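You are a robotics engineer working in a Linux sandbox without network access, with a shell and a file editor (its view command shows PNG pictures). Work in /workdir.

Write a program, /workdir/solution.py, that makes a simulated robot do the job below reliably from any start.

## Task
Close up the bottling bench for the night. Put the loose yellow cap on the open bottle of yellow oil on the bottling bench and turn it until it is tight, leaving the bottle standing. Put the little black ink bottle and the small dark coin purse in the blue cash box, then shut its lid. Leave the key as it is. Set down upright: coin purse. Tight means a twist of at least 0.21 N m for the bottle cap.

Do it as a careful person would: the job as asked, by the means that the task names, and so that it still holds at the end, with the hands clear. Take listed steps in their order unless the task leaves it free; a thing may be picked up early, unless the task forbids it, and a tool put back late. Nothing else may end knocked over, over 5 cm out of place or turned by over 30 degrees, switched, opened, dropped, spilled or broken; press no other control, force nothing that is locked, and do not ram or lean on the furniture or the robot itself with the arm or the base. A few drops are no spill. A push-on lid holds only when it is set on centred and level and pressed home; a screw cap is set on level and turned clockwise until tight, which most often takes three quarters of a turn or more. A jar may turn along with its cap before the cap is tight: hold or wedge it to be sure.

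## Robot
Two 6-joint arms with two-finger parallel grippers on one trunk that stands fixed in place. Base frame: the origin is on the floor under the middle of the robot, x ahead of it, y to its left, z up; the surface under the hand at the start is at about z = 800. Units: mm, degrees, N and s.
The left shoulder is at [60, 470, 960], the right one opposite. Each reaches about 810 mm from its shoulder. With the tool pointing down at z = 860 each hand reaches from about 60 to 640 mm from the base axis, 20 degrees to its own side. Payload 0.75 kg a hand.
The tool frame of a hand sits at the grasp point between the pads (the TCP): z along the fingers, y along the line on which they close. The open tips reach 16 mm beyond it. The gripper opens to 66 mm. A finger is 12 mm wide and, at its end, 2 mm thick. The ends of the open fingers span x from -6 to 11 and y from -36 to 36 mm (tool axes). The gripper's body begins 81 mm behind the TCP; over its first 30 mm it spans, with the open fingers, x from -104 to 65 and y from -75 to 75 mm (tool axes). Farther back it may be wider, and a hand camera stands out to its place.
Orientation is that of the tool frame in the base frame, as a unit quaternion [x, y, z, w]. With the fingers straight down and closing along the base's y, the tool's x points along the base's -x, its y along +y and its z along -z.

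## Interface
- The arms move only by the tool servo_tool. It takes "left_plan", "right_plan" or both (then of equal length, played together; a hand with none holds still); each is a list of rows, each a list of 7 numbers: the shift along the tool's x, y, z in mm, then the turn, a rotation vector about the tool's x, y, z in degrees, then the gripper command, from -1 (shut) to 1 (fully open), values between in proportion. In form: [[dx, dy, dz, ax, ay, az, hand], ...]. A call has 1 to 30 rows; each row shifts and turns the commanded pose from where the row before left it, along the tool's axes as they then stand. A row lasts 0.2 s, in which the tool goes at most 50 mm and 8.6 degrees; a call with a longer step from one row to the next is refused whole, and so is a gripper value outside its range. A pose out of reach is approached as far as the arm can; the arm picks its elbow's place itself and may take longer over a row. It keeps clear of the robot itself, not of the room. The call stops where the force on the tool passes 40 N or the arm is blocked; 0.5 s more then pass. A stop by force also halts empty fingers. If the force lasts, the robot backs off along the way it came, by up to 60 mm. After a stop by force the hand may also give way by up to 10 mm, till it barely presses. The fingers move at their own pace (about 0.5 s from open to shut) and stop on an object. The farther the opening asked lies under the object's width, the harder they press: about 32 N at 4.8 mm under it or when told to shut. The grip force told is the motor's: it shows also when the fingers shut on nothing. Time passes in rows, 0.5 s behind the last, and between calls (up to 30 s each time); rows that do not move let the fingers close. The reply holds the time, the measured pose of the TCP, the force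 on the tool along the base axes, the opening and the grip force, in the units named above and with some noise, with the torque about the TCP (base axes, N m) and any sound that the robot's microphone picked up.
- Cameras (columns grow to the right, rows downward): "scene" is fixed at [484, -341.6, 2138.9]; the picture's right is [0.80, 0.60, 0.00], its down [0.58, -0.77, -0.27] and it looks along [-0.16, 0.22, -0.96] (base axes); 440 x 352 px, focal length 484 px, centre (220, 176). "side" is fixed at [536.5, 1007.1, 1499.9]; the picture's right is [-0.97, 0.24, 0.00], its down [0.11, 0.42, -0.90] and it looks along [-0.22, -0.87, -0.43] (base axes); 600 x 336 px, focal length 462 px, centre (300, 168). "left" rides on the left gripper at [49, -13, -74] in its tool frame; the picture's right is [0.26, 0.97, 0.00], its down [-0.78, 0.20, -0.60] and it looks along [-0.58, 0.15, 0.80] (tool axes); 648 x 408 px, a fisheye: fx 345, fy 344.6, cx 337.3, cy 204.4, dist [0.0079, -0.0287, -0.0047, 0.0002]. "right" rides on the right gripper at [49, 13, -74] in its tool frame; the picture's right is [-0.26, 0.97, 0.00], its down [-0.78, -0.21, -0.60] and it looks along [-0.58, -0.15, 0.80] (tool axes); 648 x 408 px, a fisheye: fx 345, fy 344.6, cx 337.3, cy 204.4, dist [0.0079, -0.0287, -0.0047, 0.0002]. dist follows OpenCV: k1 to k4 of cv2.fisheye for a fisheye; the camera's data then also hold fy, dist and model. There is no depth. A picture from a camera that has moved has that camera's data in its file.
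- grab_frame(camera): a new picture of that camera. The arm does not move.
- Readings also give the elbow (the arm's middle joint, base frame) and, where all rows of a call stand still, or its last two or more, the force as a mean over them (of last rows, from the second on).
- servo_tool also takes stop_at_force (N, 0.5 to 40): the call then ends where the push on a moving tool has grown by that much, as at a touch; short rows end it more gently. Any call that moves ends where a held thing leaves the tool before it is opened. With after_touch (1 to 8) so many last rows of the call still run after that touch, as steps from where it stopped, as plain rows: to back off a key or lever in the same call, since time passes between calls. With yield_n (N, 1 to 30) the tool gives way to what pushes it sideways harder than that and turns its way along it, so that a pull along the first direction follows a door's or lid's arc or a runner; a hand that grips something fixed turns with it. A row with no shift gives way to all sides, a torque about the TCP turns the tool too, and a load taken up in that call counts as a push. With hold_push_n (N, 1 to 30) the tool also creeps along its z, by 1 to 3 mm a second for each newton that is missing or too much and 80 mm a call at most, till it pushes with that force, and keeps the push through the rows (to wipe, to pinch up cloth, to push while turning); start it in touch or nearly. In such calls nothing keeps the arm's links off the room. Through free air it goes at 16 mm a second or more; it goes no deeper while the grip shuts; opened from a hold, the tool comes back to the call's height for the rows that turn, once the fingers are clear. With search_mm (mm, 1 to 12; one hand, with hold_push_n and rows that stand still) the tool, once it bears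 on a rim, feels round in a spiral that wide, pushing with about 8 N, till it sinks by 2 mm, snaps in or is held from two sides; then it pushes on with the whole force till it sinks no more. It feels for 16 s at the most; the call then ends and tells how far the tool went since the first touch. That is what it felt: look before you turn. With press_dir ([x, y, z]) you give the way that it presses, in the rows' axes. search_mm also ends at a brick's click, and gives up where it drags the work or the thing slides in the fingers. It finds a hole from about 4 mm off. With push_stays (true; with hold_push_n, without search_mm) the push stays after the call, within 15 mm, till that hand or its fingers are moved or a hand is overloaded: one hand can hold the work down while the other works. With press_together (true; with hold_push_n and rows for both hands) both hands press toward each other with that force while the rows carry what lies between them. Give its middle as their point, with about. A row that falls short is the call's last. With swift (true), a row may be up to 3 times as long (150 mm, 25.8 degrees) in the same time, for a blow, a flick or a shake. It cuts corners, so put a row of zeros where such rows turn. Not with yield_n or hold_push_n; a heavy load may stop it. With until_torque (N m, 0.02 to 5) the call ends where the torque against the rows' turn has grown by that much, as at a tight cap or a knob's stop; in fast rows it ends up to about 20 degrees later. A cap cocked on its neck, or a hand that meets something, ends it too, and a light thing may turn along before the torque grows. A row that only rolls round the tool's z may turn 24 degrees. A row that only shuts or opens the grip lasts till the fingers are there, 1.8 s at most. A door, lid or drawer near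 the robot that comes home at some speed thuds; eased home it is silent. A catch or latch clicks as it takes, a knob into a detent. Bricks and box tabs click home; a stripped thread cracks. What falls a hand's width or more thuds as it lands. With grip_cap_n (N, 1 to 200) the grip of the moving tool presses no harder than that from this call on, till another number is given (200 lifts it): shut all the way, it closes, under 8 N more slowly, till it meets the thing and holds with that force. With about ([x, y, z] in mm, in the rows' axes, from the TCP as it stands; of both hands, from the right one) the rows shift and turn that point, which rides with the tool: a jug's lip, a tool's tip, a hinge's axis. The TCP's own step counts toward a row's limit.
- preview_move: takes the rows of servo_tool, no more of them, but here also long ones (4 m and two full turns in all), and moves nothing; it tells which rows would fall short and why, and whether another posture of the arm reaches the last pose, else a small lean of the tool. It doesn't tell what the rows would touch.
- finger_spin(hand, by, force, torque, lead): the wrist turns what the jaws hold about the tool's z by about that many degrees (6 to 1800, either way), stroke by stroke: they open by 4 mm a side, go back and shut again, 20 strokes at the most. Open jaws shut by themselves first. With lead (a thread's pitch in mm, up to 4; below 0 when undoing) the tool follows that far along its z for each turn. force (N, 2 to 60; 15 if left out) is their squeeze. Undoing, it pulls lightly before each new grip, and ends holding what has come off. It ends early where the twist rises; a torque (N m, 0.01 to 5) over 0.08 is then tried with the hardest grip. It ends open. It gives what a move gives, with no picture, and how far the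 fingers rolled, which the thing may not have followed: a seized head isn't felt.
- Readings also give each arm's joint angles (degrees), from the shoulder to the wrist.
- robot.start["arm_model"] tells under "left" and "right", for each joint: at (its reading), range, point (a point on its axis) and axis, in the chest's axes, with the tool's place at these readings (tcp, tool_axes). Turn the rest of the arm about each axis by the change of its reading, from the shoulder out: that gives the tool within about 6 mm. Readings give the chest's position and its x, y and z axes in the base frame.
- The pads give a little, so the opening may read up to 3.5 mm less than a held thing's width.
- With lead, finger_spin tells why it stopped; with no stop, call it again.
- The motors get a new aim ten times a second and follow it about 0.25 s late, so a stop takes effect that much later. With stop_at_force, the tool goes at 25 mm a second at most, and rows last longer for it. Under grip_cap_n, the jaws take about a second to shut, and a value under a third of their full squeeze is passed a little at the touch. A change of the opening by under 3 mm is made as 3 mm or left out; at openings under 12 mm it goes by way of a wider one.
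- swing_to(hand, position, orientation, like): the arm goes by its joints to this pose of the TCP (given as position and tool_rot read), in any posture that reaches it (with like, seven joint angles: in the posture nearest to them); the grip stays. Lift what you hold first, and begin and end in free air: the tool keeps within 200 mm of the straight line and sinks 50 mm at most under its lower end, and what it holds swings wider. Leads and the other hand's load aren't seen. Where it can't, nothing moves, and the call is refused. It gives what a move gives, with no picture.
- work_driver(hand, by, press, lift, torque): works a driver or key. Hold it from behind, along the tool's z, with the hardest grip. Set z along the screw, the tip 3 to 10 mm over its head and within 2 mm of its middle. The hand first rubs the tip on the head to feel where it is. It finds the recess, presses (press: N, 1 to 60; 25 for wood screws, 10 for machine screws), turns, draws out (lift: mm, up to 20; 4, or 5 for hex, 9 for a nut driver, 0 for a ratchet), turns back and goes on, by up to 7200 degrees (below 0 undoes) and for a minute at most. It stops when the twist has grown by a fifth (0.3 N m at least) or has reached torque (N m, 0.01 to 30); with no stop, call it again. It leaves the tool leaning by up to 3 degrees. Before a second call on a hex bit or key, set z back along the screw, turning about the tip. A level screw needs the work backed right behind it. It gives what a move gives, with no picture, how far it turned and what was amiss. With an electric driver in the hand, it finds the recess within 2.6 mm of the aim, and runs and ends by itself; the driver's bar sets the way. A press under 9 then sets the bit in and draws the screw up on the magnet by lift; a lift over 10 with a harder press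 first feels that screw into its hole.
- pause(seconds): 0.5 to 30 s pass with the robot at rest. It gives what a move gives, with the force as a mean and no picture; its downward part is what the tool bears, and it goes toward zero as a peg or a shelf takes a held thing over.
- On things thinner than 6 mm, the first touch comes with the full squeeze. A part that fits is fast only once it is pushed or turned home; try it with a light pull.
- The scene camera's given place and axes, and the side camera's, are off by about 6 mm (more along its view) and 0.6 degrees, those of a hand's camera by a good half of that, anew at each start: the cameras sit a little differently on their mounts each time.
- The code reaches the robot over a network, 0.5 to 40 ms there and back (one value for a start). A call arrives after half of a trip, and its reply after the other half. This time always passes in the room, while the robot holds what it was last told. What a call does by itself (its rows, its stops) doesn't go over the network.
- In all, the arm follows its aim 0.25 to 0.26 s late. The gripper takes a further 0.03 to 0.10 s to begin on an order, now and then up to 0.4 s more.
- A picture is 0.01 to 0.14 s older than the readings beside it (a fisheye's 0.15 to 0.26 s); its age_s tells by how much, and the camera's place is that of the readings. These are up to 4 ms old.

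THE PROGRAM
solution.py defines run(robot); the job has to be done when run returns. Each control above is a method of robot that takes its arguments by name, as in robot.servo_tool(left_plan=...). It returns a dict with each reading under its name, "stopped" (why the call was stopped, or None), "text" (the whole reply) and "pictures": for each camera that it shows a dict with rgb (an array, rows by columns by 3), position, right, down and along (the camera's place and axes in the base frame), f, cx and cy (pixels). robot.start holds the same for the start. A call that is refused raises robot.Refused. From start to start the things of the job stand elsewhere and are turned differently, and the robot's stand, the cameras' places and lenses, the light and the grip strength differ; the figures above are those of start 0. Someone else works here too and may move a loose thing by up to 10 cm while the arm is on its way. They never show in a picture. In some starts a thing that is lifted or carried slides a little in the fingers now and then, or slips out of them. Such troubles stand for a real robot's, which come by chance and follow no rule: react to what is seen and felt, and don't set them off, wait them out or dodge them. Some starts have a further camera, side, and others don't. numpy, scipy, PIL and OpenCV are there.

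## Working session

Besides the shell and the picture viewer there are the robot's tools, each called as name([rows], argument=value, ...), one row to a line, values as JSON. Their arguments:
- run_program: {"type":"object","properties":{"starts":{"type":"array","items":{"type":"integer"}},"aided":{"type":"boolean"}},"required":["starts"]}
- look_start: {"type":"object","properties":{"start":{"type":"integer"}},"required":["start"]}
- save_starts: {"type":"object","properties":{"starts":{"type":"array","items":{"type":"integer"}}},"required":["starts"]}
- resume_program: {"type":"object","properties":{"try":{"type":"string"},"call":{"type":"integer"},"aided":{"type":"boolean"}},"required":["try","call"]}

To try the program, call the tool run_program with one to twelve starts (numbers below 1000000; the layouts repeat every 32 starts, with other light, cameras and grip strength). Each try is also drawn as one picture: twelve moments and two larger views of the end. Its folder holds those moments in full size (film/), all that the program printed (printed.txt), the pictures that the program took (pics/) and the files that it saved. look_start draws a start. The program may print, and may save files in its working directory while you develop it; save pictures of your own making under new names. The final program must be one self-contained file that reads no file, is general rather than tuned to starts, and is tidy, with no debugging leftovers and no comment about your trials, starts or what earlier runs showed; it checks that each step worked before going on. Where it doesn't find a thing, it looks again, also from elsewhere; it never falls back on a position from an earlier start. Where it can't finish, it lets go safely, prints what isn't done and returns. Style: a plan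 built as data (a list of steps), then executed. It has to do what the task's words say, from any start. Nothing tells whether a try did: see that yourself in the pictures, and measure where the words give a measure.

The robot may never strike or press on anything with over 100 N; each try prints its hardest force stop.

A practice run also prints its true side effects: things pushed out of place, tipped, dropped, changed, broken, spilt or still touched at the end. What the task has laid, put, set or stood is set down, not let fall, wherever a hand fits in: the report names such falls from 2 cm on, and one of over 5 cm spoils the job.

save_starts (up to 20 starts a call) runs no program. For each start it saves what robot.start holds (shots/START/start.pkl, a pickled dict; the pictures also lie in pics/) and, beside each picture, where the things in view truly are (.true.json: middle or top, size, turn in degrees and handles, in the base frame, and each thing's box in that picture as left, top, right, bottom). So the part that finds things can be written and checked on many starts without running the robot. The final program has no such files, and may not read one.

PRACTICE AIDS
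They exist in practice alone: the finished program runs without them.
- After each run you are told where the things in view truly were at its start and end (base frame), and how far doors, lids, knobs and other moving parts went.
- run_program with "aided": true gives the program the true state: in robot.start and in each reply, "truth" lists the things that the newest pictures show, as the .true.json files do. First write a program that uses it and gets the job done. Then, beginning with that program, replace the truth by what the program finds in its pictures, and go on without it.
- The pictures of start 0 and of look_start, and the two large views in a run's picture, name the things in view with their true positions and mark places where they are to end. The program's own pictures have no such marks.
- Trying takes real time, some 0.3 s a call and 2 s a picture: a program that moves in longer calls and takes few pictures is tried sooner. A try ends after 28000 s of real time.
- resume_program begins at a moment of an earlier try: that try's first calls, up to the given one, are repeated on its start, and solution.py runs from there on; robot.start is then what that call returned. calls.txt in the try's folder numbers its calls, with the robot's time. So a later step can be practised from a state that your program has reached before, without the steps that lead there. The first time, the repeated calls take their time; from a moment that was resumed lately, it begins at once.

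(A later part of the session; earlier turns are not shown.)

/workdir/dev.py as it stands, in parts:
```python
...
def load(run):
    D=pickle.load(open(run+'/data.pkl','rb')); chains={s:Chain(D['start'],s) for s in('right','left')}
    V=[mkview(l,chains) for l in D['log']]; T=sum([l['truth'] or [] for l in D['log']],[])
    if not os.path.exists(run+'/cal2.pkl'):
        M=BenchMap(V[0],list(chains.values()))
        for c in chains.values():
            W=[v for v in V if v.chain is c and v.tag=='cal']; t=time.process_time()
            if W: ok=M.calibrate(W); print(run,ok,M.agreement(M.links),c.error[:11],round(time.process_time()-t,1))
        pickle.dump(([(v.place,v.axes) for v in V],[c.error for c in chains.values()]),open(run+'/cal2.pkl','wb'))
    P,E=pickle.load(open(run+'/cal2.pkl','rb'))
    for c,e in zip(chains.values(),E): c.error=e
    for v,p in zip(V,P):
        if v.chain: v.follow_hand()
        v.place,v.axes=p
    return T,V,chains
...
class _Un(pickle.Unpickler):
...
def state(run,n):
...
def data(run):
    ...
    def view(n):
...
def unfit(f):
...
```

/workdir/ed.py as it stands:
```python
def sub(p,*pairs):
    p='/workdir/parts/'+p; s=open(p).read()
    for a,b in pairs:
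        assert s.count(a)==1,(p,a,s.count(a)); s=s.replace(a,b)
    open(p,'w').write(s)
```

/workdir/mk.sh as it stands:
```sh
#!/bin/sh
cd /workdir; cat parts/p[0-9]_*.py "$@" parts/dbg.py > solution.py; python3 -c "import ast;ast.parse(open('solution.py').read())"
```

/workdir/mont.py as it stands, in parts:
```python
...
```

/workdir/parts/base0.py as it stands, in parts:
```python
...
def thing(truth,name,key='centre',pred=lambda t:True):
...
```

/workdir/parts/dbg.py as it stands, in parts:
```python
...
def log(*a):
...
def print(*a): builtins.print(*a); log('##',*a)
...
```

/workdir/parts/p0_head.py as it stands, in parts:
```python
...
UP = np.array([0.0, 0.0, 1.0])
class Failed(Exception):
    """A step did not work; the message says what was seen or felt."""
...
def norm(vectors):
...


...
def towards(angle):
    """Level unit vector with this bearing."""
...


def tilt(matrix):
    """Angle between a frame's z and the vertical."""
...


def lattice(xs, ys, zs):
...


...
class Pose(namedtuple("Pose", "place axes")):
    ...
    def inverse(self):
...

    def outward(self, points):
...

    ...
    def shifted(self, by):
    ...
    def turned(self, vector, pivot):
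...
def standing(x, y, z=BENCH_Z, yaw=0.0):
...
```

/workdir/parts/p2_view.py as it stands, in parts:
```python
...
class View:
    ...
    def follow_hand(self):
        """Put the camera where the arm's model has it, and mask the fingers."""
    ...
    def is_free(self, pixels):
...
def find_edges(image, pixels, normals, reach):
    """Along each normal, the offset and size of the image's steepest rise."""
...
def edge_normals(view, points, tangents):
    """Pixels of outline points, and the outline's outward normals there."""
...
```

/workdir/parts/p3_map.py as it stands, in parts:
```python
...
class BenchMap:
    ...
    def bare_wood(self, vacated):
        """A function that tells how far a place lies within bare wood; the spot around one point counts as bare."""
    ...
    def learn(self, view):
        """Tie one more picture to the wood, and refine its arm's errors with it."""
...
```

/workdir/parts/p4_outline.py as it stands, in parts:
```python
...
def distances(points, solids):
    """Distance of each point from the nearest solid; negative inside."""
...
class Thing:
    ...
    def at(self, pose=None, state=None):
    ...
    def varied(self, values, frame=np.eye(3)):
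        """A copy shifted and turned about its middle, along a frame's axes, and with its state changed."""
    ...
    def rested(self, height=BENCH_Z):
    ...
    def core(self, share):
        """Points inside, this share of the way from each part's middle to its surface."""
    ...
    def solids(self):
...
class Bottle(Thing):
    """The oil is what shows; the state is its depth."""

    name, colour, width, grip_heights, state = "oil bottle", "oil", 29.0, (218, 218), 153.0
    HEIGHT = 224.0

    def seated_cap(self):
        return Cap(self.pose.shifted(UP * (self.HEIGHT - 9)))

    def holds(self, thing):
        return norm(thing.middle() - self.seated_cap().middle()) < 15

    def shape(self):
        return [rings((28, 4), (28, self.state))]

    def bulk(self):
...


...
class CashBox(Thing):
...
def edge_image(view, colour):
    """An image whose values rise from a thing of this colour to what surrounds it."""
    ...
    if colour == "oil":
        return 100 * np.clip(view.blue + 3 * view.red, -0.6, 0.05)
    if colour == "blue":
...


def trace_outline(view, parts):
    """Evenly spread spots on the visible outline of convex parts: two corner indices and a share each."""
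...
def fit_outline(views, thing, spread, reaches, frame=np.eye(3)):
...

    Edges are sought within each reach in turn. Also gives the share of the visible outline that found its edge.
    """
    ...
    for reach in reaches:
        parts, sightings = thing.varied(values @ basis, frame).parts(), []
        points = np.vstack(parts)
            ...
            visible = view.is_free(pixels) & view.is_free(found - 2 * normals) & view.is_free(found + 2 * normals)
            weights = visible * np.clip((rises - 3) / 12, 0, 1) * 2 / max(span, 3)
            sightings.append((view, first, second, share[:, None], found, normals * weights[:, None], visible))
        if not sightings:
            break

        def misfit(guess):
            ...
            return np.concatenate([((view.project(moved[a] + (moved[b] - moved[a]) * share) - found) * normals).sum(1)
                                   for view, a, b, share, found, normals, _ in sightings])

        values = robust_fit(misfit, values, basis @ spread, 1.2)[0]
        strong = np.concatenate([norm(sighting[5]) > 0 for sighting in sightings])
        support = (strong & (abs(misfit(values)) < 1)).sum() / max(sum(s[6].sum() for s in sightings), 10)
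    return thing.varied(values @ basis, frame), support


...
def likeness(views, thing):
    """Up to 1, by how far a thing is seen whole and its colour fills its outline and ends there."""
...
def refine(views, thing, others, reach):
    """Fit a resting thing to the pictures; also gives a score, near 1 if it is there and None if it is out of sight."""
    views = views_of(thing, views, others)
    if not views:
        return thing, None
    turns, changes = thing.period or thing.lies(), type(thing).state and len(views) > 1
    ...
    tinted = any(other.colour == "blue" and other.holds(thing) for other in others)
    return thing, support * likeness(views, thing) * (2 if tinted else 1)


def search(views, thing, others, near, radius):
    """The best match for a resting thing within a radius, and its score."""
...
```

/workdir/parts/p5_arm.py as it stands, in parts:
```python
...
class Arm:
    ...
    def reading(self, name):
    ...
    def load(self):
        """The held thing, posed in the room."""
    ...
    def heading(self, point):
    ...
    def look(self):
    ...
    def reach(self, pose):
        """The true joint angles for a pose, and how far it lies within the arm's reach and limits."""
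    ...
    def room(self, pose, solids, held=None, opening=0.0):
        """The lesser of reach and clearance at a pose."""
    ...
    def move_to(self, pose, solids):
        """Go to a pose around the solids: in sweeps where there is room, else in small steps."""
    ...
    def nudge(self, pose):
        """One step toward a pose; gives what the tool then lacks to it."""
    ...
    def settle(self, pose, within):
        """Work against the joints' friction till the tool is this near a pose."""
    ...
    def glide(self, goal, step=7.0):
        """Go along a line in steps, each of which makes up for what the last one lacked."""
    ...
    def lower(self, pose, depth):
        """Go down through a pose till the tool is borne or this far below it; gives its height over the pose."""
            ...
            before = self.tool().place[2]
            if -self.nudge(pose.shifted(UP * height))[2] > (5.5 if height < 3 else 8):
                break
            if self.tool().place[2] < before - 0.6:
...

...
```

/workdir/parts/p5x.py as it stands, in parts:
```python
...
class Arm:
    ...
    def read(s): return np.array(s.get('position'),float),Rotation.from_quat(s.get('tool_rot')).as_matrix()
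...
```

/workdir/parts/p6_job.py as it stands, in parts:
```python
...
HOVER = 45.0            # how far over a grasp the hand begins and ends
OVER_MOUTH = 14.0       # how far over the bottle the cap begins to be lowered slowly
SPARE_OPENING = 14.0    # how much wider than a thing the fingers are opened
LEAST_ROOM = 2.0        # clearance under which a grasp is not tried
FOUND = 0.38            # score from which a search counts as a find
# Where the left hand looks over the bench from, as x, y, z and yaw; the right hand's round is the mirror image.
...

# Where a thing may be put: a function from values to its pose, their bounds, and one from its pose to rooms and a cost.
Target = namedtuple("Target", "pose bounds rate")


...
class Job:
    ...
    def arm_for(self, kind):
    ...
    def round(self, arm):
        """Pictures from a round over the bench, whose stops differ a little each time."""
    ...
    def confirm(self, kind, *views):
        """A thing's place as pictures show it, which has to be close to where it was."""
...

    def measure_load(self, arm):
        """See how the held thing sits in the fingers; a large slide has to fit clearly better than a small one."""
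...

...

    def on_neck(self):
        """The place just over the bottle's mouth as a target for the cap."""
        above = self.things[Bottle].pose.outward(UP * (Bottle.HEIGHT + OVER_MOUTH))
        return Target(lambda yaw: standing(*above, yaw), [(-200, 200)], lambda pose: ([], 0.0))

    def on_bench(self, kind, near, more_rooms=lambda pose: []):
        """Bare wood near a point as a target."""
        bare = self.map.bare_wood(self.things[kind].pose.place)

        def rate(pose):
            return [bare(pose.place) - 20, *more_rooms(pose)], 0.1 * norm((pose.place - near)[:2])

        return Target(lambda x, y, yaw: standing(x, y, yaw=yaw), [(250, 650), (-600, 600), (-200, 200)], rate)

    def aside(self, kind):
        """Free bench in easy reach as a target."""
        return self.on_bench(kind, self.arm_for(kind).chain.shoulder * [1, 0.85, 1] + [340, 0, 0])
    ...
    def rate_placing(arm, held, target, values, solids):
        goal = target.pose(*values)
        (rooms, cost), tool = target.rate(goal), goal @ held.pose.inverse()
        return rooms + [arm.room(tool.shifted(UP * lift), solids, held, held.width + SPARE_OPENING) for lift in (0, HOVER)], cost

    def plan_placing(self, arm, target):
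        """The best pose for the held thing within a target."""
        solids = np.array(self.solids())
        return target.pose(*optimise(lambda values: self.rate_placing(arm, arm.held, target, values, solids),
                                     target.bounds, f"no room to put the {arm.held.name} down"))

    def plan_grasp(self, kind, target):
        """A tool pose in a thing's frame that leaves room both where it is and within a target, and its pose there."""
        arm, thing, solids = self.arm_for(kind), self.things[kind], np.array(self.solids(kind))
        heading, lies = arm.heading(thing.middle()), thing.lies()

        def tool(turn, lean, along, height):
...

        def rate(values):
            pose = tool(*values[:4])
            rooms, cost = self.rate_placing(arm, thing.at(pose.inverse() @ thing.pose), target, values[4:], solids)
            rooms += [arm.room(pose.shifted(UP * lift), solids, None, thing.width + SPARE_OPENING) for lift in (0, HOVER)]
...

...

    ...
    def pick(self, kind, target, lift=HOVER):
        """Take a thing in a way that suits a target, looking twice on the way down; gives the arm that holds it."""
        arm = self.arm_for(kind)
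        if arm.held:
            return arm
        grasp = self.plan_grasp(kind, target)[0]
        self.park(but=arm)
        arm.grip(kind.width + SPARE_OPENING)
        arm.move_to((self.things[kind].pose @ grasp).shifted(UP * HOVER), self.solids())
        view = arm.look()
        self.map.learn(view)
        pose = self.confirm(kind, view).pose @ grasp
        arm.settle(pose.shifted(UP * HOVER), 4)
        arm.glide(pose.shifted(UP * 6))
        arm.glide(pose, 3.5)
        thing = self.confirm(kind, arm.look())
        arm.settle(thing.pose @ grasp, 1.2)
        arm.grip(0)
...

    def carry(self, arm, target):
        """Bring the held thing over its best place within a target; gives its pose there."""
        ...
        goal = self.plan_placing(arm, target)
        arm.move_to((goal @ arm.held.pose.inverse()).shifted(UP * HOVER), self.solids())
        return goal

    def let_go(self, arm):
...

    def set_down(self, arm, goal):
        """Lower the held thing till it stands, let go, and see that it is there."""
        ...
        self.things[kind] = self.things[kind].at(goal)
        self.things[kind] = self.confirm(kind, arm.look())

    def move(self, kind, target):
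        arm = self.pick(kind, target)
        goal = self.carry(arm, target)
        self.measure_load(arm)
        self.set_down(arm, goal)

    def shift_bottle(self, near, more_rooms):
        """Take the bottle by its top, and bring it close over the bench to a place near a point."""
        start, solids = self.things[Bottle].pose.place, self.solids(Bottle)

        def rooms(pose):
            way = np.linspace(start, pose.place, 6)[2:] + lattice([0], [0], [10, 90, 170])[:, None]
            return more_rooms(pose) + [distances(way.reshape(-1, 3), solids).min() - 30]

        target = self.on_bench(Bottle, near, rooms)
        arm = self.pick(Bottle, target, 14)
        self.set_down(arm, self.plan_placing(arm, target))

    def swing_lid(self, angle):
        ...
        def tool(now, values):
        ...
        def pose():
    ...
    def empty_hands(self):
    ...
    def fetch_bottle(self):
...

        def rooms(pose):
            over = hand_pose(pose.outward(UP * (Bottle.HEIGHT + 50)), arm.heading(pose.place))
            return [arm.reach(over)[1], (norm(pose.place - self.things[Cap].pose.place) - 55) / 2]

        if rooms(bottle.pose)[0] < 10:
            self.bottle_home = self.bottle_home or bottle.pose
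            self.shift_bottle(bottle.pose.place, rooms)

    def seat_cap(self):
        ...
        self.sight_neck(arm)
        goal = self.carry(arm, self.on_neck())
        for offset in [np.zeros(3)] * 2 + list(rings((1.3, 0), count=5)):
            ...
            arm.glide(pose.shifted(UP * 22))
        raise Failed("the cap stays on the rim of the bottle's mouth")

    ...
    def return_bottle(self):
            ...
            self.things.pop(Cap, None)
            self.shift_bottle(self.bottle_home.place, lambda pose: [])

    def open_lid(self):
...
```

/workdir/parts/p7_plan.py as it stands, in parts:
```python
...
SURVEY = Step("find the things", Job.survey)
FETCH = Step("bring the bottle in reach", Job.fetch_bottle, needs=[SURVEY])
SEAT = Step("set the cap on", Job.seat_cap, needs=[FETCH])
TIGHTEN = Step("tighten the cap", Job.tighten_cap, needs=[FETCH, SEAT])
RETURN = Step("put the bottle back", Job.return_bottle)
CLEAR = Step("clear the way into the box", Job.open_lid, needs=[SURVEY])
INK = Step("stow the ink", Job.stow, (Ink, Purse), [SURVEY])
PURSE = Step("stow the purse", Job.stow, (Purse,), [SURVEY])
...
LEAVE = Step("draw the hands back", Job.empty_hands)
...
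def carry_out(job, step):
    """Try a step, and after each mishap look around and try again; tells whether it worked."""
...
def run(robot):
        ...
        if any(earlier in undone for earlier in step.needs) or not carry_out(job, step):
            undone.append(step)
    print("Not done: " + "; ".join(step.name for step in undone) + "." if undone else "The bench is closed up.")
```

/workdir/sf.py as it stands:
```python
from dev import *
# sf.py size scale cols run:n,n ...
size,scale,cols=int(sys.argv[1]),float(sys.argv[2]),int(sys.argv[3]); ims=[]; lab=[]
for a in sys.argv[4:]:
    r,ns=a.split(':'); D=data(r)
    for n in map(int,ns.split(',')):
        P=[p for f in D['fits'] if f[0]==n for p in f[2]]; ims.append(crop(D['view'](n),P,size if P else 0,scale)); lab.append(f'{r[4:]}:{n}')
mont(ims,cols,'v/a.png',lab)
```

resume_program(try="023_start48", call=85, aided=true)

```text
start 48: the program ran to its end; ended at 166 s after 2 calls; force stops 0; side effects: oil/cap is still touched; picture: runs/024_start48/film.png
truly, at the start (base frame, mm): oil bottle middle [401.0, -274.0, 912.0], turned 49.0 degrees; coin purse middle [323.0, 93.0, 832.0], turned -83.0 degrees; cash box top [460.0, -30.0, 804.0], turned -90.0 degrees; ink bottle middle [500.0, 180.0, 824.0], turned -90.0 degrees; cash box lid middle [547.0, -30.0, 945.0], turned to 76.0 degrees (shut 0.0, open 105.0); cash box key middle [371.0, -34.0, 830.0], turned to 90.0 degrees (shut 0.0, open 90.0); lid middle [500.0, 180.0, 845.0], turned -90.0 degrees; cash box middle [461.0, -30.0, 829.0], turned -90.0 degrees; bottle cap middle [420.0, -350.0, 807.0], turned -90.0 degrees; clear key middle [592.0, 16.0, 817.0], slid to -0.0 (shut 0.0, open 2.0); plus key middle [592.0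, -56.0, 817.0], slid to -0.0 (shut 0.0, open 2.0); 0 key middle [592.0, -8.0, 817.0], slid to -0.0 (shut 0.0, open 2.0); kitchen scale tare button middle [601.0, 112.0, 819.0], slid to -0.0 (shut 0.0, open 2.0)
truly, at the end (base frame, mm): oil bottle middle [401.0, -274.0, 912.0], turned 48.0 degrees; coin purse middle [323.0, 93.0, 832.0], turned -83.0 degrees; cash box top [460.0, -30.0, 804.0], turned -90.0 degrees; ink bottle middle [500.0, 180.0, 824.0], turned -90.0 degrees; cash box lid middle [547.0, -30.0, 945.0], turned to 76.0 degrees (shut 0.0, open 105.0); bottle cap middle [401.0, -273.0, 1031.0], turned -60.0 degrees; cash box key middle [371.0, -34.0, 830.0], turned to 90.0 degrees (shut 0.0, open 90.0); index card middle [620.0, -180.0, 800.0], turned -81.0 degrees; cash box middle [461.0, -30.0, 829.0], turned -90.0 degrees; sponge middle [630.0, -400.0, 816.0]; plus key middle [592.0, -56.0, 817.0], slid to -0.0 (shut 0.0, open 2.0); minus key middle [615.0, -56.0, 817.0], slid to -0.0 (shut 0.0, open 2.0); equals key middle [592.0, -32.0, 817.0], slid to -0.0 (shut 0.0, open 2.0); times key middle [639.0, -56.0, 817.0], slid to -0.0 (shut 0.0, open 2.0); 3 key middle [615.0, -32.0, 817.0], slid to -0.0 (shut 0.0, open 2.0); 0 key middle [592.0, -8.0, 817.0], slid to -0.0 (shut 0.0, open 2.0)
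truly, parts that move: cash box lid turns from 0 (shut) to 105 (open) degrees: 76 at the start, 76 to 76 on the way, 76 at the end; cash box key turns from 0 (shut) to 90 (open) degrees: 90 at the start, 90 to 90 on the way, 90 at the end; clear key slides from 0 (shut) to 2 (open) mm: -0 at the start, -0 to -0 on the way, -0 at the end; plus key slides from 0 (shut) to 2 (open) mm: -0 at the start, -0 to -0 on the way, -0 at the end; 0 key slides from 0 (shut) to 2 (open) mm: -0 at the start, -0 to -0 on the way, -0 at the end; kitchen scale tare button slides from 0 (shut) to 2 (open) mm: -0 at the start, -0 to -0 on the way, -0 at the end; ink pad lid turns from 0 (shut) to 150 (open) degrees: -0 at the start, -0 to -0 on the way, -0 at the end; minus key slides from 0 (shut) to 2 (open) mm: -0 at the start, -0 to -0 on the way, -0 at the end
clock: 165.2
left_position: [249.6, 503.7, 1158.5]
left_tool_rot: [-0.002, 1.0, -0.01, -0.003]
left_ft_force: [9.2, 0.1, 7.6]
left_mean force: [9.57, 0.58, 6.94]
left_ft_torque: [0.02, -0.28, 0.0]
left_grip_width: 65.9
left_finger_force: 0.1
left_joint angles: [-11.1, -27.7, 0.0, 97.2, 1.1, 111.0, -10.6]
left_elbow: [-25.0, 452.9, 1252.9]
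right_position: [405.7, -281.8, 1034.4]
right_tool_rot: [0.429, 0.876, 0.066, -0.208]
right_ft_force: [13.4, 5.3, 22.4]
right_mean force: [3.88, 0.98, 15.34]
right_ft_torque: [-0.22, 0.37, 0.17]
right_grip_width: 30.1
right_finger_force: 32.5
right_joint angles: [17.6, 13.5, 0.0, 80.8, 22.2, 97.8, 70.5]
right_elbow: [182.1, -431.0, 1237.9]
right joints allow a turn about the tool's z of: [100.0, -240.0]
the right tool went since the first touch: [-0.3, -0.4, -0.8]
chest position: [-0.2, 0.2, 959.9]
chest axes: [[1.0, 0.0, 0.0003], [0.0, 1.0, -0.0002], [-0.0003, 0.0002, 1.0]] None oil[401 -274 912 48 0] coin purse[323 93 832 -83 0] ink[500 180 824 -90 0] lid[76.0] cap[401 -273 1031 -60 3] key[90.0] cash box[461 -30 829 -90 0]
[405.7, -281.8, 1034.4] [13.3, 4.3, 23.0]
```

```bash
cd /workdir && python3 sf.py 300 1 4 023_start48:55,56,75,94 023_start7:38,69,71 023_start61:19
```

```text
(no output)
```

View /workdir/v/a.png

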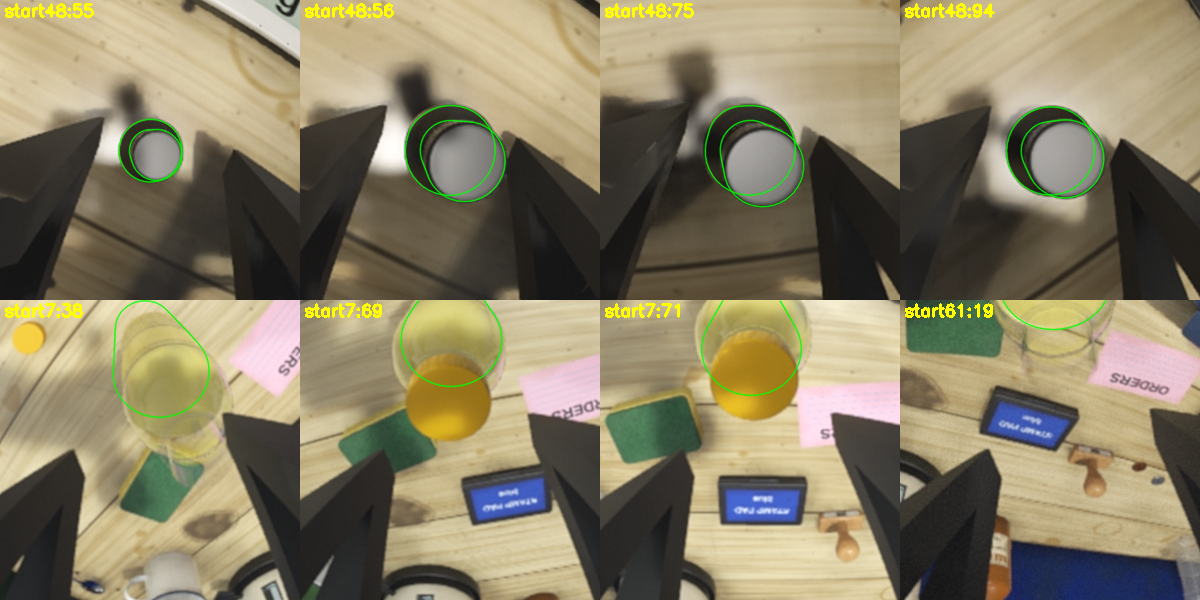

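```bash
cd /workdir && cat > t27.py <<'E'
from dev import *
def sharp(v,t,thr):
    parts=t.parts(); P=np.vstack(parts); a,b,s=trace_outline(v,parts); T=P[b]-P[a]
    px,n=edge_normals(v,P[a]+T*s[:,None],T); span=np.clip(round(1.0*v.focal[0]/norm(P.mean(0)-v.place)),2,30)
    off,rise=find_edges(edge_image(v,t.colour),px,n,span); vis=v.is_free(px+3*n)&v.is_free(px-3*n)
    return [((rise>x)&vis).sum()/max(vis.sum(),10) for x in thr]
rng=np.random.default_rng(1); R={}
for r in sorted(os.path.basename(x) for x in glob.glob('runs/02[23]*') if os.path.exists(x+'/data.pkl')):
    D=data(r)
    for f in D['fits']:
        v=D['view'](f[0])
        if f[1]=='oil bottle' or not v.tag.endswith(('pick','set_down')): continue
        t=unfit(f)
        for k in range(4):
            g=t.at(t.pose.shifted(towards(rng.uniform(0,360))*(0 if k==0 else rng.uniform(18,50))))
            u,s=refine([v],g,[],8)
            if s is None or norm(u.pose.place-g.pose.place)>12: continue
            if k and norm(u.pose.place-t.pose.place)<5: continue
            R.setdefault((f[1],k>0),[]).append([s,*sharp(v,u,(10,20,35))])
for k in sorted(R):
    A=np.array(R[k]); print(k,len(A)); print(np.percentile(A,[100,97,90] if k[1] else [0,10,50],axis=0))
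E
python3 t27.py
```

```text
('bottle cap', False) 16
[[0.55 0.85 0.74 0.03]
 [0.77 1.   0.94 0.07]
 [0.83 1.   1.   0.36]]
('bottle cap', True) 38
[[0.02 0.12 0.08 0.  ]
 [0.02 0.11 0.07 0.  ]
 [0.01 0.08 0.04 0.  ]]
('coin purse', False) 30
[[0.2  0.41 0.11 0.  ]
 [0.28 0.58 0.26 0.12]
 [0.39 0.75 0.57 0.39]]
('coin purse', True) 81
[[0.62 0.61 0.55 0.42]
 [0.28 0.54 0.44 0.37]
 [0.18 0.46 0.3  0.17]]
('ink bottle', False) 34
[[-0.03  0.65  0.18  0.01]
 [ 0.16  0.7   0.45  0.18]
 [ 0.34  0.89  0.72  0.43]]
('ink bottle', True) 88
[[0.29 0.77 0.54 0.22]
 [0.13 0.52 0.32 0.18]
 [0.06 0.38 0.21 0.12]]
```

```bash
cd /workdir && python3 - <<'E'
from ed import sub
sub('p4_outline.py',
('''            weights = visible * np.clip((rises - 3) / 12, 0, 1) * 2 / max(span, 3)
            sightings.append((view, first, second, share[:, None], found, normals * weights[:, None], visible))
''','''            sharpness = np.clip((rises - 3) / 12, 0, 1)
            weights = visible * sharpness * 2 / max(span, 3)
            sightings.append((view, first, second, share[:, None], found, normals * weights[:, None]))
            credits.append(np.where(visible, np.minimum(1.5 * sharpness, 1), np.nan))
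'''),
('''        parts, sightings = thing.varied(values @ basis, frame).parts(), []''','''        parts, sightings, credits = thing.varied(values @ basis, frame).parts(), [], []'''),
('''for view, a, b, share, found, normals, _ in sightings''','''for view, a, b, share, found, normals in sightings'''),
('''        strong = np.concatenate([norm(sighting[5]) > 0 for sighting in sightings])
        support = (strong & (abs(misfit(values)) < 1)).sum() / max(sum(s[6].sum() for s in sightings), 10)
''','''        credits = np.concatenate(credits) * (abs(misfit(values)) < 1)
        support = np.nansum(credits) / max(np.isfinite(credits).sum(), 10)
'''),
('that found its edge.','that found a sharp edge.'),
('''    return thing, support * likeness(views, thing) * (2 if tinted else 1)''','''    return thing, support * max(likeness(views, thing) * (2 if tinted else 1), 0.15)'''),
('''    """Fit a resting thing to the pictures; also gives a score, near 1 if it is there and None if it is out of sight."""''',
'''    """Fit a resting thing to the pictures; also gives a score, near 1 if it is there and None if it is out of sight.

    The score allows for the box's blue tinting what stands in it, and for glare and shadow spoiling the colours.
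    """'''))
E
python3 t27.py | cut -c1-24 | paste - - - -
cat > t28.py <<'E'
import dev
from dev import *
import re
for r in sys.argv[1:]:
    D=data(r); V=[D['view'](k) for k in range(17)]; j=state(r,39); out=[]; found=[]
    for K in (CashBox,Bottle,Cap,CappedBottle,Purse,Ink):
        res=[]; f=dev.refine
        def g(*a): res.append(f(*a)); return res[-1]
        dev.refine=g; t,s=search(V,K().rested(),found,np.array([450,0]),650); dev.refine=f
        taken=[x for o in found for x in o.solids()]
        fs=max([x or 0 for u,x in res if norm(u.pose.place-t.pose.place)>25 and not(taken and distances(u.core(.7),taken).min()<0)]+[0]); found.append(t)
        out.append(f'{s:.2f}/{fs:.2f}'+('!' if K in j.things and norm(t.pose.place-j.things[K].pose.place)>2 else ''))
    print(r,*out,flush=True)
E
python3 t28.py 023_start36 023_start40 023_start48 023_start61 > o1.txt & python3 t28.py 023_start7 022_start30 022_start5 022_start6; wait; cat o1.txt
```

```text
('bottle cap', False) 16	[[0.54 0.85 0.74 0.03]	 [0.77 1.   0.94 0.07]	 [0.83 1.   1.   0.36]]
('bottle cap', True) 38	[[0.03 0.12 0.08 0.  ]	 [0.02 0.11 0.07 0.  ]	 [0.01 0.08 0.04 0.  ]]
('coin purse', False) 30	[[0.14 0.41 0.11 0.  ]	 [0.23 0.58 0.26 0.12]	 [0.35 0.75 0.57 0.39]]
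('coin purse', True) 81	[[0.45 0.61 0.55 0.42]	 [0.24 0.54 0.44 0.37]	 [0.13 0.46 0.3  0.17]]
('ink bottle', False) 34	[[0.11 0.65 0.18 0.01]	 [0.15 0.7  0.45 0.18]	 [0.31 0.89 0.72 0.43]]
('ink bottle', True) 88	[[0.19 0.77 0.54 0.22]	 [0.08 0.52 0.32 0.18]	 [0.07 0.38 0.21 0.12]]
023_start7 0.21/0.03! 0.30/0.01! 0.27/0.03! 0.54/0.07! 0.38/0.10! 0.43/0.09!
022_start30 0.21/0.04! 0.26/0.03! 0.10/0.04! 0.17/0.17! 0.12/0.09! 0.10/0.08!
022_start5 0.19/0.03! 0.21/0.01! 0.09/0.04! 0.19/0.05! 0.34/0.09! 0.14/0.09!
022_start6 0.28/0.00! 0.28/0.01! 0.17/0.03! 0.12/0.07! 0.09/0.08! 0.11/0.07!
023_start36 0.30/0.03! 0.29/0.01! 0.21/0.03! 0.37/0.05! 0.42/0.10! 0.33/0.08!
023_start40 0.21/0.02! 0.19/0.02! 0.05/0.02! 0.19/0.12! 0.26/0.17! 0.23/0.11!
023_start48 0.22/0.01! 0.24/0.01! 0.11/0.03! 0.30/0.05! 0.39/0.11! 0.19/0.11!
023_start61 0.23/0.00! 0.16/0.02! 0.04/0.03! 0.23/0.10! 0.22/0.10! 0.16/0.11!
```

```bash
cd /workdir && cat >> dev.py <<'E'
def survey(r):
    D=data(r); j=state(r,min(int(os.path.basename(p)[5:-4]) for p in glob.glob(f'/workdir/runs/{r}/state*.pkl'))); V=[]
    for w in j.map.views[:17]:
        v=D['view'](w.n); v.chain=w.chain
        if v.chain: v.mount=w.mount; v.follow_hand()
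        v.place,v.axes=w.place,w.axes; V.append(v)
    return V,j
E
sed -i "s/D=data(r); V=\[D\['view'\](k) for k in range(17)\]; j=state(r,39)/V,j=survey(r)/" t28.py
python3 t28.py 023_start36 023_start40 023_start48 023_start61 > o1.txt & python3 t28.py 023_start7 022_start30 022_start5 022_start6; wait; cat o1.txt
```

```text
023_start7 0.79/0.03 0.59/0.01 0.78/0.07 0.79/0.06 0.72/0.19 0.68/0.15
022_start30 0.62/0.03 0.53/0.01 0.74/0.05 0.85/0.10 0.59/0.24 0.76/0.10
022_start5 0.72/0.02 0.62/0.01 0.79/0.05 0.78/0.04 0.81/0.13 0.69/0.08
022_start6 0.76/0.06 0.39/0.01 0.70/0.04 0.78/0.09 0.55/0.12 0.66/0.13
023_start36 0.71/0.02 0.53/0.01 0.73/0.03 0.80/0.08 0.71/0.17 0.65/0.11
023_start40 0.71/0.03 0.45/0.01 0.74/0.06 0.81/0.17 0.80/0.18 0.64/0.15
023_start48 0.72/0.03 0.51/0.01 0.82/0.06 0.78/0.05 0.79/0.12 0.64/0.15
023_start61 0.75/0.00 0.57/0.02 0.72/0.03 0.78/0.08 0.70/0.15 0.65/0.15
```

```bash
cd /workdir && python3 - <<'E'
from ed import sub
sub('p4_outline.py',("return 100 * np.clip(view.blue + 3 * view.red","return 180 * np.clip(view.blue + 3 * view.red"))
sub('p6_job.py',("FOUND = 0.38 ","FOUND = 0.34 "))
E
cat > t29.py <<'E'
from dev import *
import re
for r in ('022_start7','023_start7','023_start61'):
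    D=data(r); oil=None
    for l in open(f'runs/{r}/log.txt'):
        m=re.search(r'oil\[(.*?)\]',l); oil=np.array(m[1].split(),float)[:2] if m else oil
        m=re.search(r'(search|refine) oil bottle \[(.*?)\].* (\S+)$',l)
        if m and float(m[3])>.55: print('  survey',np.array(m[2].split(),float)[:2]-oil)
        m=re.search(r'neck \d+ \[(.*?)\]',l)
        if m: print('  neck',np.array(m[1].split(),float)[:2]-oil)
        m=re.search(r'fit (\d+) .*oil bottle',l)
        if m:
            v=D['view'](int(m[1])); g=Bottle(standing(*(oil+2))).at(state=149.); out=[]
            for O in ([],[g.seated_cap()]):
                u,s=refine([v],g,O,8); out+=[u.pose.place[:2]-oil,s and round(s,2)]
            print(r,m[1],*out)
E
python3 t29.py
```

```text
  survey [ 1.39 -0.53]
  survey [-2.6  1.3]
022_start7 17 [-1.11  2.15] 0.31 [-2.78  1.29] 0.22
  survey [-2.5  1. ]
022_start7 18 [-1.8   0.39] 0.34 [-1.2 -0.5] 0.28
  survey [ 0.9 -1.9]
022_start7 19 [-0.89  2.77] 0.27 [ 1.72 -2.6 ] 0.32
  neck [1.38 1.65]
  survey [ 1.62 -0.27]
  survey [1.57 0.29]
  survey [1.15 0.06]
  survey [ 1.15 -0.94]
  survey [ 1.25 -0.37]
  survey [3.4 2.6]
023_start7 17 [3.26 2.88] 0.28 [4.47 3.44] 0.19
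  survey [2.4 2.9]
023_start7 18 [3.59 0.7 ] 0.32 [5.24 2.48] 0.2
  survey [1.64 0.33]
  survey [-1.2  3.2]
023_start7 36 [-0.13  4.44] 0.25 [4.77 3.11] 0.22
  survey [-1.1  3.6]
023_start7 37 [-0.67  4.36] 0.19 [5.12 3.32] 0.21
023_start7 38 [2.08 2.43] 0.32 [2.08 2.43] 0.32
  survey [-2.62  0.5 ]
  survey [-0.6  4.5]
023_start7 56 [-0.13  5.04] 0.27 [-0.68  5.08] 0.19
  survey [2.2 1.5]
023_start7 57 [3.53 1.2 ] 0.3 [4.08 1.66] 0.22
  survey [1.7 1. ]
023_start7 58 [2.49 0.17] 0.18 [-3.65  4.43] 0.09
  neck [0.88 1.73]
023_start7 69 [-1.99  3.87] 0.14 [-4.98  2.63] 0.17
  survey [5.8 1.7]
023_start7 70 [ 5.13 -0.04] 0.2 [ 5.13 -0.04] 0.2
023_start7 71 [-0.01  4.49] 0.08 [-0.22  4.33] 0.14
  survey [ 1.85 -0.01]
  survey [ 1.71 -4.46]
  survey [ 2.  -1.4]
023_start61 17 [ 1.88 -1.43] 0.11 [ 1.82 -1.42] 0.12
  survey [ 2.2 -1.3]
023_start61 18 [ 2.08 -1.3 ] 0.11 [ 2.08 -1.3 ] 0.11
  survey [ 2.1 -0.8]
023_start61 19 [ 2.24 -0.89] 0.12 [2. 2.] None
  survey [ 2.82 -4.13]
  neck [ 2.02 -2.93]
  survey [ 1.8 -0.8]
023_start61 57 [ 0.15 -1.47] 0.2 [ 1.29 -1.49] 0.23
  survey [2.6 2. ]
023_start61 58 [2.11 1.6 ] 0.1 [-0.98  0.08] 0.18
  survey [ 2.9 -1.5]
023_start61 59 [ 2.53 -1.36] 0.21 [ 3.29 -1.18] 0.22
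```

```bash
cd /workdir && python3 - <<'E'
from ed import sub
sub('p4_outline.py',('"oil", 29.0, (218, 218), 153.0','"oil", 29.0, (210, 210), 150.0'))
sub('p5_arm.py',
('''            if -self.nudge(pose.shifted(UP * height))[2] > (5.5 if height < 3 else 8):
''','''            if -self.nudge(pose.shifted(UP * height))[2] > (5.5 if height < 3 else 8) or self.reading("ft_force")[2] > 15:
'''))
sub('p6_job.py',
('''OVER_MOUTH = 14.0       # how far over the bottle the cap begins to be lowered slowly
''',''),
('''# Where a thing may be put: a function from values to its pose, their bounds, and one from its pose to rooms and a cost.
Target = namedtuple("Target", "pose bounds rate")
''','''# Where a thing may be put: a function from values to its pose and their bounds; then functions from that pose
# to further rooms and a cost, and to the poses by which the thing gets there.
Target = namedtuple("Target", "pose bounds rate way",
                    defaults=(lambda pose: ([], 0.0), lambda pose: [pose.shifted(UP * HOVER), pose]))
'''),
('''    def on_neck(self):
        """The place just over the bottle's mouth as a target for the cap."""
        above = self.things[Bottle].pose.outward(UP * (Bottle.HEIGHT + OVER_MOUTH))
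        return Target(lambda yaw: standing(*above, yaw), [(-200, 200)], lambda pose: ([], 0.0))
''','''    def on_neck(self):
        """The bottle's mouth as a target for the cap.

        The cap fits more closely than the arm can aim. So it comes down tilted, with its low edge beside the neck,
        is drawn against the neck, which centres the two, and only then is levelled.
        """
        mouth = self.things[Bottle].pose.outward(UP * Bottle.HEIGHT)
        out = towards(self.arm_for(Cap).heading(mouth))

        def way(level):
            tilted = level.turned(20 * np.cross(out, UP), mouth)
            return [tilted.shifted(by * out + up * UP) for by, up in ((-4, HOVER), (-4, 14), (-4, 1.5), (2.5, 1.5))] + [
                level.shifted(2 * out - 3 * UP)]

        return Target(lambda yaw: standing(*mouth, yaw), [(-200, 200)], way=way)
'''),
('''        bare = self.map.bare_wood(self.things[kind].pose.place)

        def rate(pose):
            return [bare(pose.place) - 20, *more_rooms(pose)], 0.1 * norm((pose.place - near)[:2])
''','''        place, axes = self.things[kind].pose
        bare = self.map.bare_wood(place)

        def rate(pose):
            return [bare(pose.place) - 20, *more_rooms(pose)], 0.1 * norm((pose.place - near)[:2]) + norm(pose.axes - axes)[0]
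'''),
('''        (rooms, cost), tool = target.rate(goal), goal @ held.pose.inverse()
        return rooms + [arm.room(tool.shifted(UP * lift), solids, held, held.width + SPARE_OPENING) for lift in (0, HOVER)], cost
''','''        (rooms, cost), (first, *_, last) = target.rate(goal), target.way(goal)
        return rooms + [arm.room(pose @ held.pose.inverse(), solids, held, held.width + SPARE_OPENING)
                        for pose in (first, last)], cost
'''),
('''        if arm.held:
            return arm
        grasp = self.plan_grasp(kind, target)[0]
''','''        if type(arm.held) is kind:
            return arm
        if arm.held:
            self.empty_hands()
        grasp = self.plan_grasp(kind, target)[0]
'''),
('''        view = arm.look()
        self.map.learn(view)
        pose = self.confirm(kind, view).pose @ grasp
''','''        pose = self.look_closely(arm, kind, learn=True).pose @ grasp
'''),
('''        thing = self.confirm(kind, arm.look())
        arm.settle(''','''        thing = self.look_closely(arm, kind)
        arm.settle('''),
('''    def measure_load(self, arm):''','''    def look_closely(self, arm, kind, learn=False):
        """A thing's place as the hand right over it sees it; the clear bottle shows too poorly from there."""
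        if kind is Bottle:
            return self.things[kind]
        view = arm.look()
        if learn:
            self.map.learn(view)
        return self.confirm(kind, view)

    def measure_load(self, arm):'''),
('''        arm.move_to((goal @ arm.held.pose.inverse()).shifted(UP * HOVER), self.solids())
        return goal
''','''        arm.move_to(target.way(goal)[0] @ arm.held.pose.inverse(), self.solids())
        self.measure_load(arm)
        return goal
'''),
('''        self.things[kind] = self.confirm(kind, arm.look())
''','''        self.things[kind] = self.look_closely(arm, kind)
'''),
('''        goal = self.carry(arm, target)
        self.measure_load(arm)
        self.set_down(arm, goal)
''','''        self.set_down(arm, self.carry(arm, target))
'''),
('''    def shift_bottle(self, near, more_rooms):
        """Take the bottle by its top, and bring it close over the bench to a place near a point."""
        start, solids = self.things[Bottle].pose.place, self.solids(Bottle)

        def rooms(pose):
            way = np.linspace(start, pose.place, 6)[2:] + lattice([0], [0], [10, 90, 170])[:, None]
            return more_rooms(pose) + [distances(way.reshape(-1, 3), solids).min() - 30]

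        target = self.on_bench(Bottle, near, rooms)
        arm = self.pick(Bottle, target, 14)
        self.set_down(arm, self.plan_placing(arm, target))
''','''    def shift_bottle(self, target):
        """Take the bottle by its top, and bring it straight to a target, close over the bench."""
        arm = self.pick(Bottle, target, 14)
        self.set_down(arm, self.plan_placing(arm, target))
        self.things[Bottle] = self.confirm(Bottle, *self.round(arm))
'''),
('''            return [arm.reach(over)[1], (norm(pose.place - self.things[Cap].pose.place) - 55) / 2]
''','''            way = np.vstack(np.linspace(bottle.pose.place, pose.place, 6)[2:] + lattice([0], [0], [10, 90, 170])[:, None])
            return [arm.reach(over)[1], distances(way, self.solids(Bottle)).min() - 30,
                    (norm(pose.place - self.things[Cap].pose.place) - 55) / 2]
'''),
('''            self.shift_bottle(bottle.pose.place, rooms)
''','''            self.shift_bottle(self.on_bench(Bottle, bottle.pose.place, rooms))
'''),
('''            self.shift_bottle(self.bottle_home.place, lambda pose: [])
''','''            self.shift_bottle(Target(lambda yaw: standing(*self.bottle_home.place, yaw), [(-10, 25)]))
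'''))
s=open('parts/p6_job.py').read(); a=s.index('        goal = self.carry(arm, self.on_neck())'); b=s.index('        raise Failed("the cap stays on the rim')
s=s[:a]+'''        target = self.on_neck()
        goal = self.carry(arm, target)
        for _ in range(4):
            for pose in target.way(goal)[1:]:
                arm.glide(pose @ arm.held.pose.inverse(), 4)
                arm.settle(pose @ arm.held.pose.inverse(), 1.5)
            if arm.lower(goal @ arm.held.pose.inverse(), 18) < -13:
                raise Failed("the cap does not come to rest on the bottle")
            self.measure_load(arm)
            cap = arm.load().pose
            if cap.place[2] < goal.place[2] - 4 and tilt(cap.axes) < 9:
                self.let_go(arm)
                return
            arm.glide(arm.tool().shifted(UP * 14))
'''+s[b:]
open('parts/p6_job.py','w').write(s)
s=open('parts/p7_plan.py').read()
s=s.replace(', needs=[SURVEY]','').replace(', [SURVEY]','').replace('needs=[FETCH, SEAT]','needs=[SEAT]').replace('''            undone.append(step)
''','''            undone.append(step)
            carry_out(job, LEAVE)
''')
open('parts/p7_plan.py','w').write(s)
E
grep -n "def balls" -A16 parts/p5_arm.py | head -5
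```

```text
51:    def balls(self, joints, held, opening):
52-        """Centres and radii of balls that hold the arm and its load at these true joint angles; the hand's come first."""
53-        position, axes, joint_axes, points = self.chain.forward(joints)
54-        balls = [HAND_BALLS] + [(FINGER_BALLS + [0, opening / 2, 0, 0]) * [1, side, 1, 1] for side in (-1, 1)]
55-        if held:
```

```bash
cd /workdir && python3 - <<'E'
from ed import sub
sub('p5_arm.py',
('''            if -self.nudge(pose.shifted(UP * height))[2] > (5.5 if height < 3 else 8) or self.reading("ft_force")[2] > 15:
                break
            if self.tool().place[2] < before - 0.6:
                free_aim = self.aim
''','''            lack = -self.nudge(pose.shifted(UP * height))[2]
            sinks, force = self.tool().place[2] < before - 0.6, self.reading("ft_force")[2]
            if lack > (5.5 if height < 3 else 8) or force > (22 if sinks else 15):
                break
            if sinks and force < 15:
                free_aim = self.aim
'''))
sub('p6_job.py',
('''# to further rooms and a cost, and to the poses by which the thing gets there.
Target = namedtuple("Target", "pose bounds rate way",
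                    defaults=(lambda pose: ([], 0.0), lambda pose: [pose.shifted(UP * HOVER), pose]))
''','''# to further rooms and a cost, and to the poses by which the thing gets there; and the kind of thing it may touch.
Target = namedtuple("Target", "pose bounds rate way touches",
                    defaults=(lambda pose: ([], 0.0), lambda pose: [pose.shifted(UP * HOVER), pose], None))
'''),
("way=way)","way=way, touches=Bottle)"),
('''        solids = np.array(self.solids())
        return target.pose(''','''        solids = np.array(self.solids(target.touches))
        return target.pose('''),
('''        arm, thing, solids = self.arm_for(kind), self.things[kind], np.array(self.solids(kind))
''','''        arm, thing = self.arm_for(kind), self.things[kind]
        solids, around_target = np.array(self.solids(kind)), np.array(self.solids(kind, target.touches))
'''),
("target, values[4:], solids)","target, values[4:], around_target)"))
E
cat > parts/exp9.py <<'E'
PLAN=PLAN[:5]
E
./mk.sh parts/exp9.py
```

```text
(no output)
```

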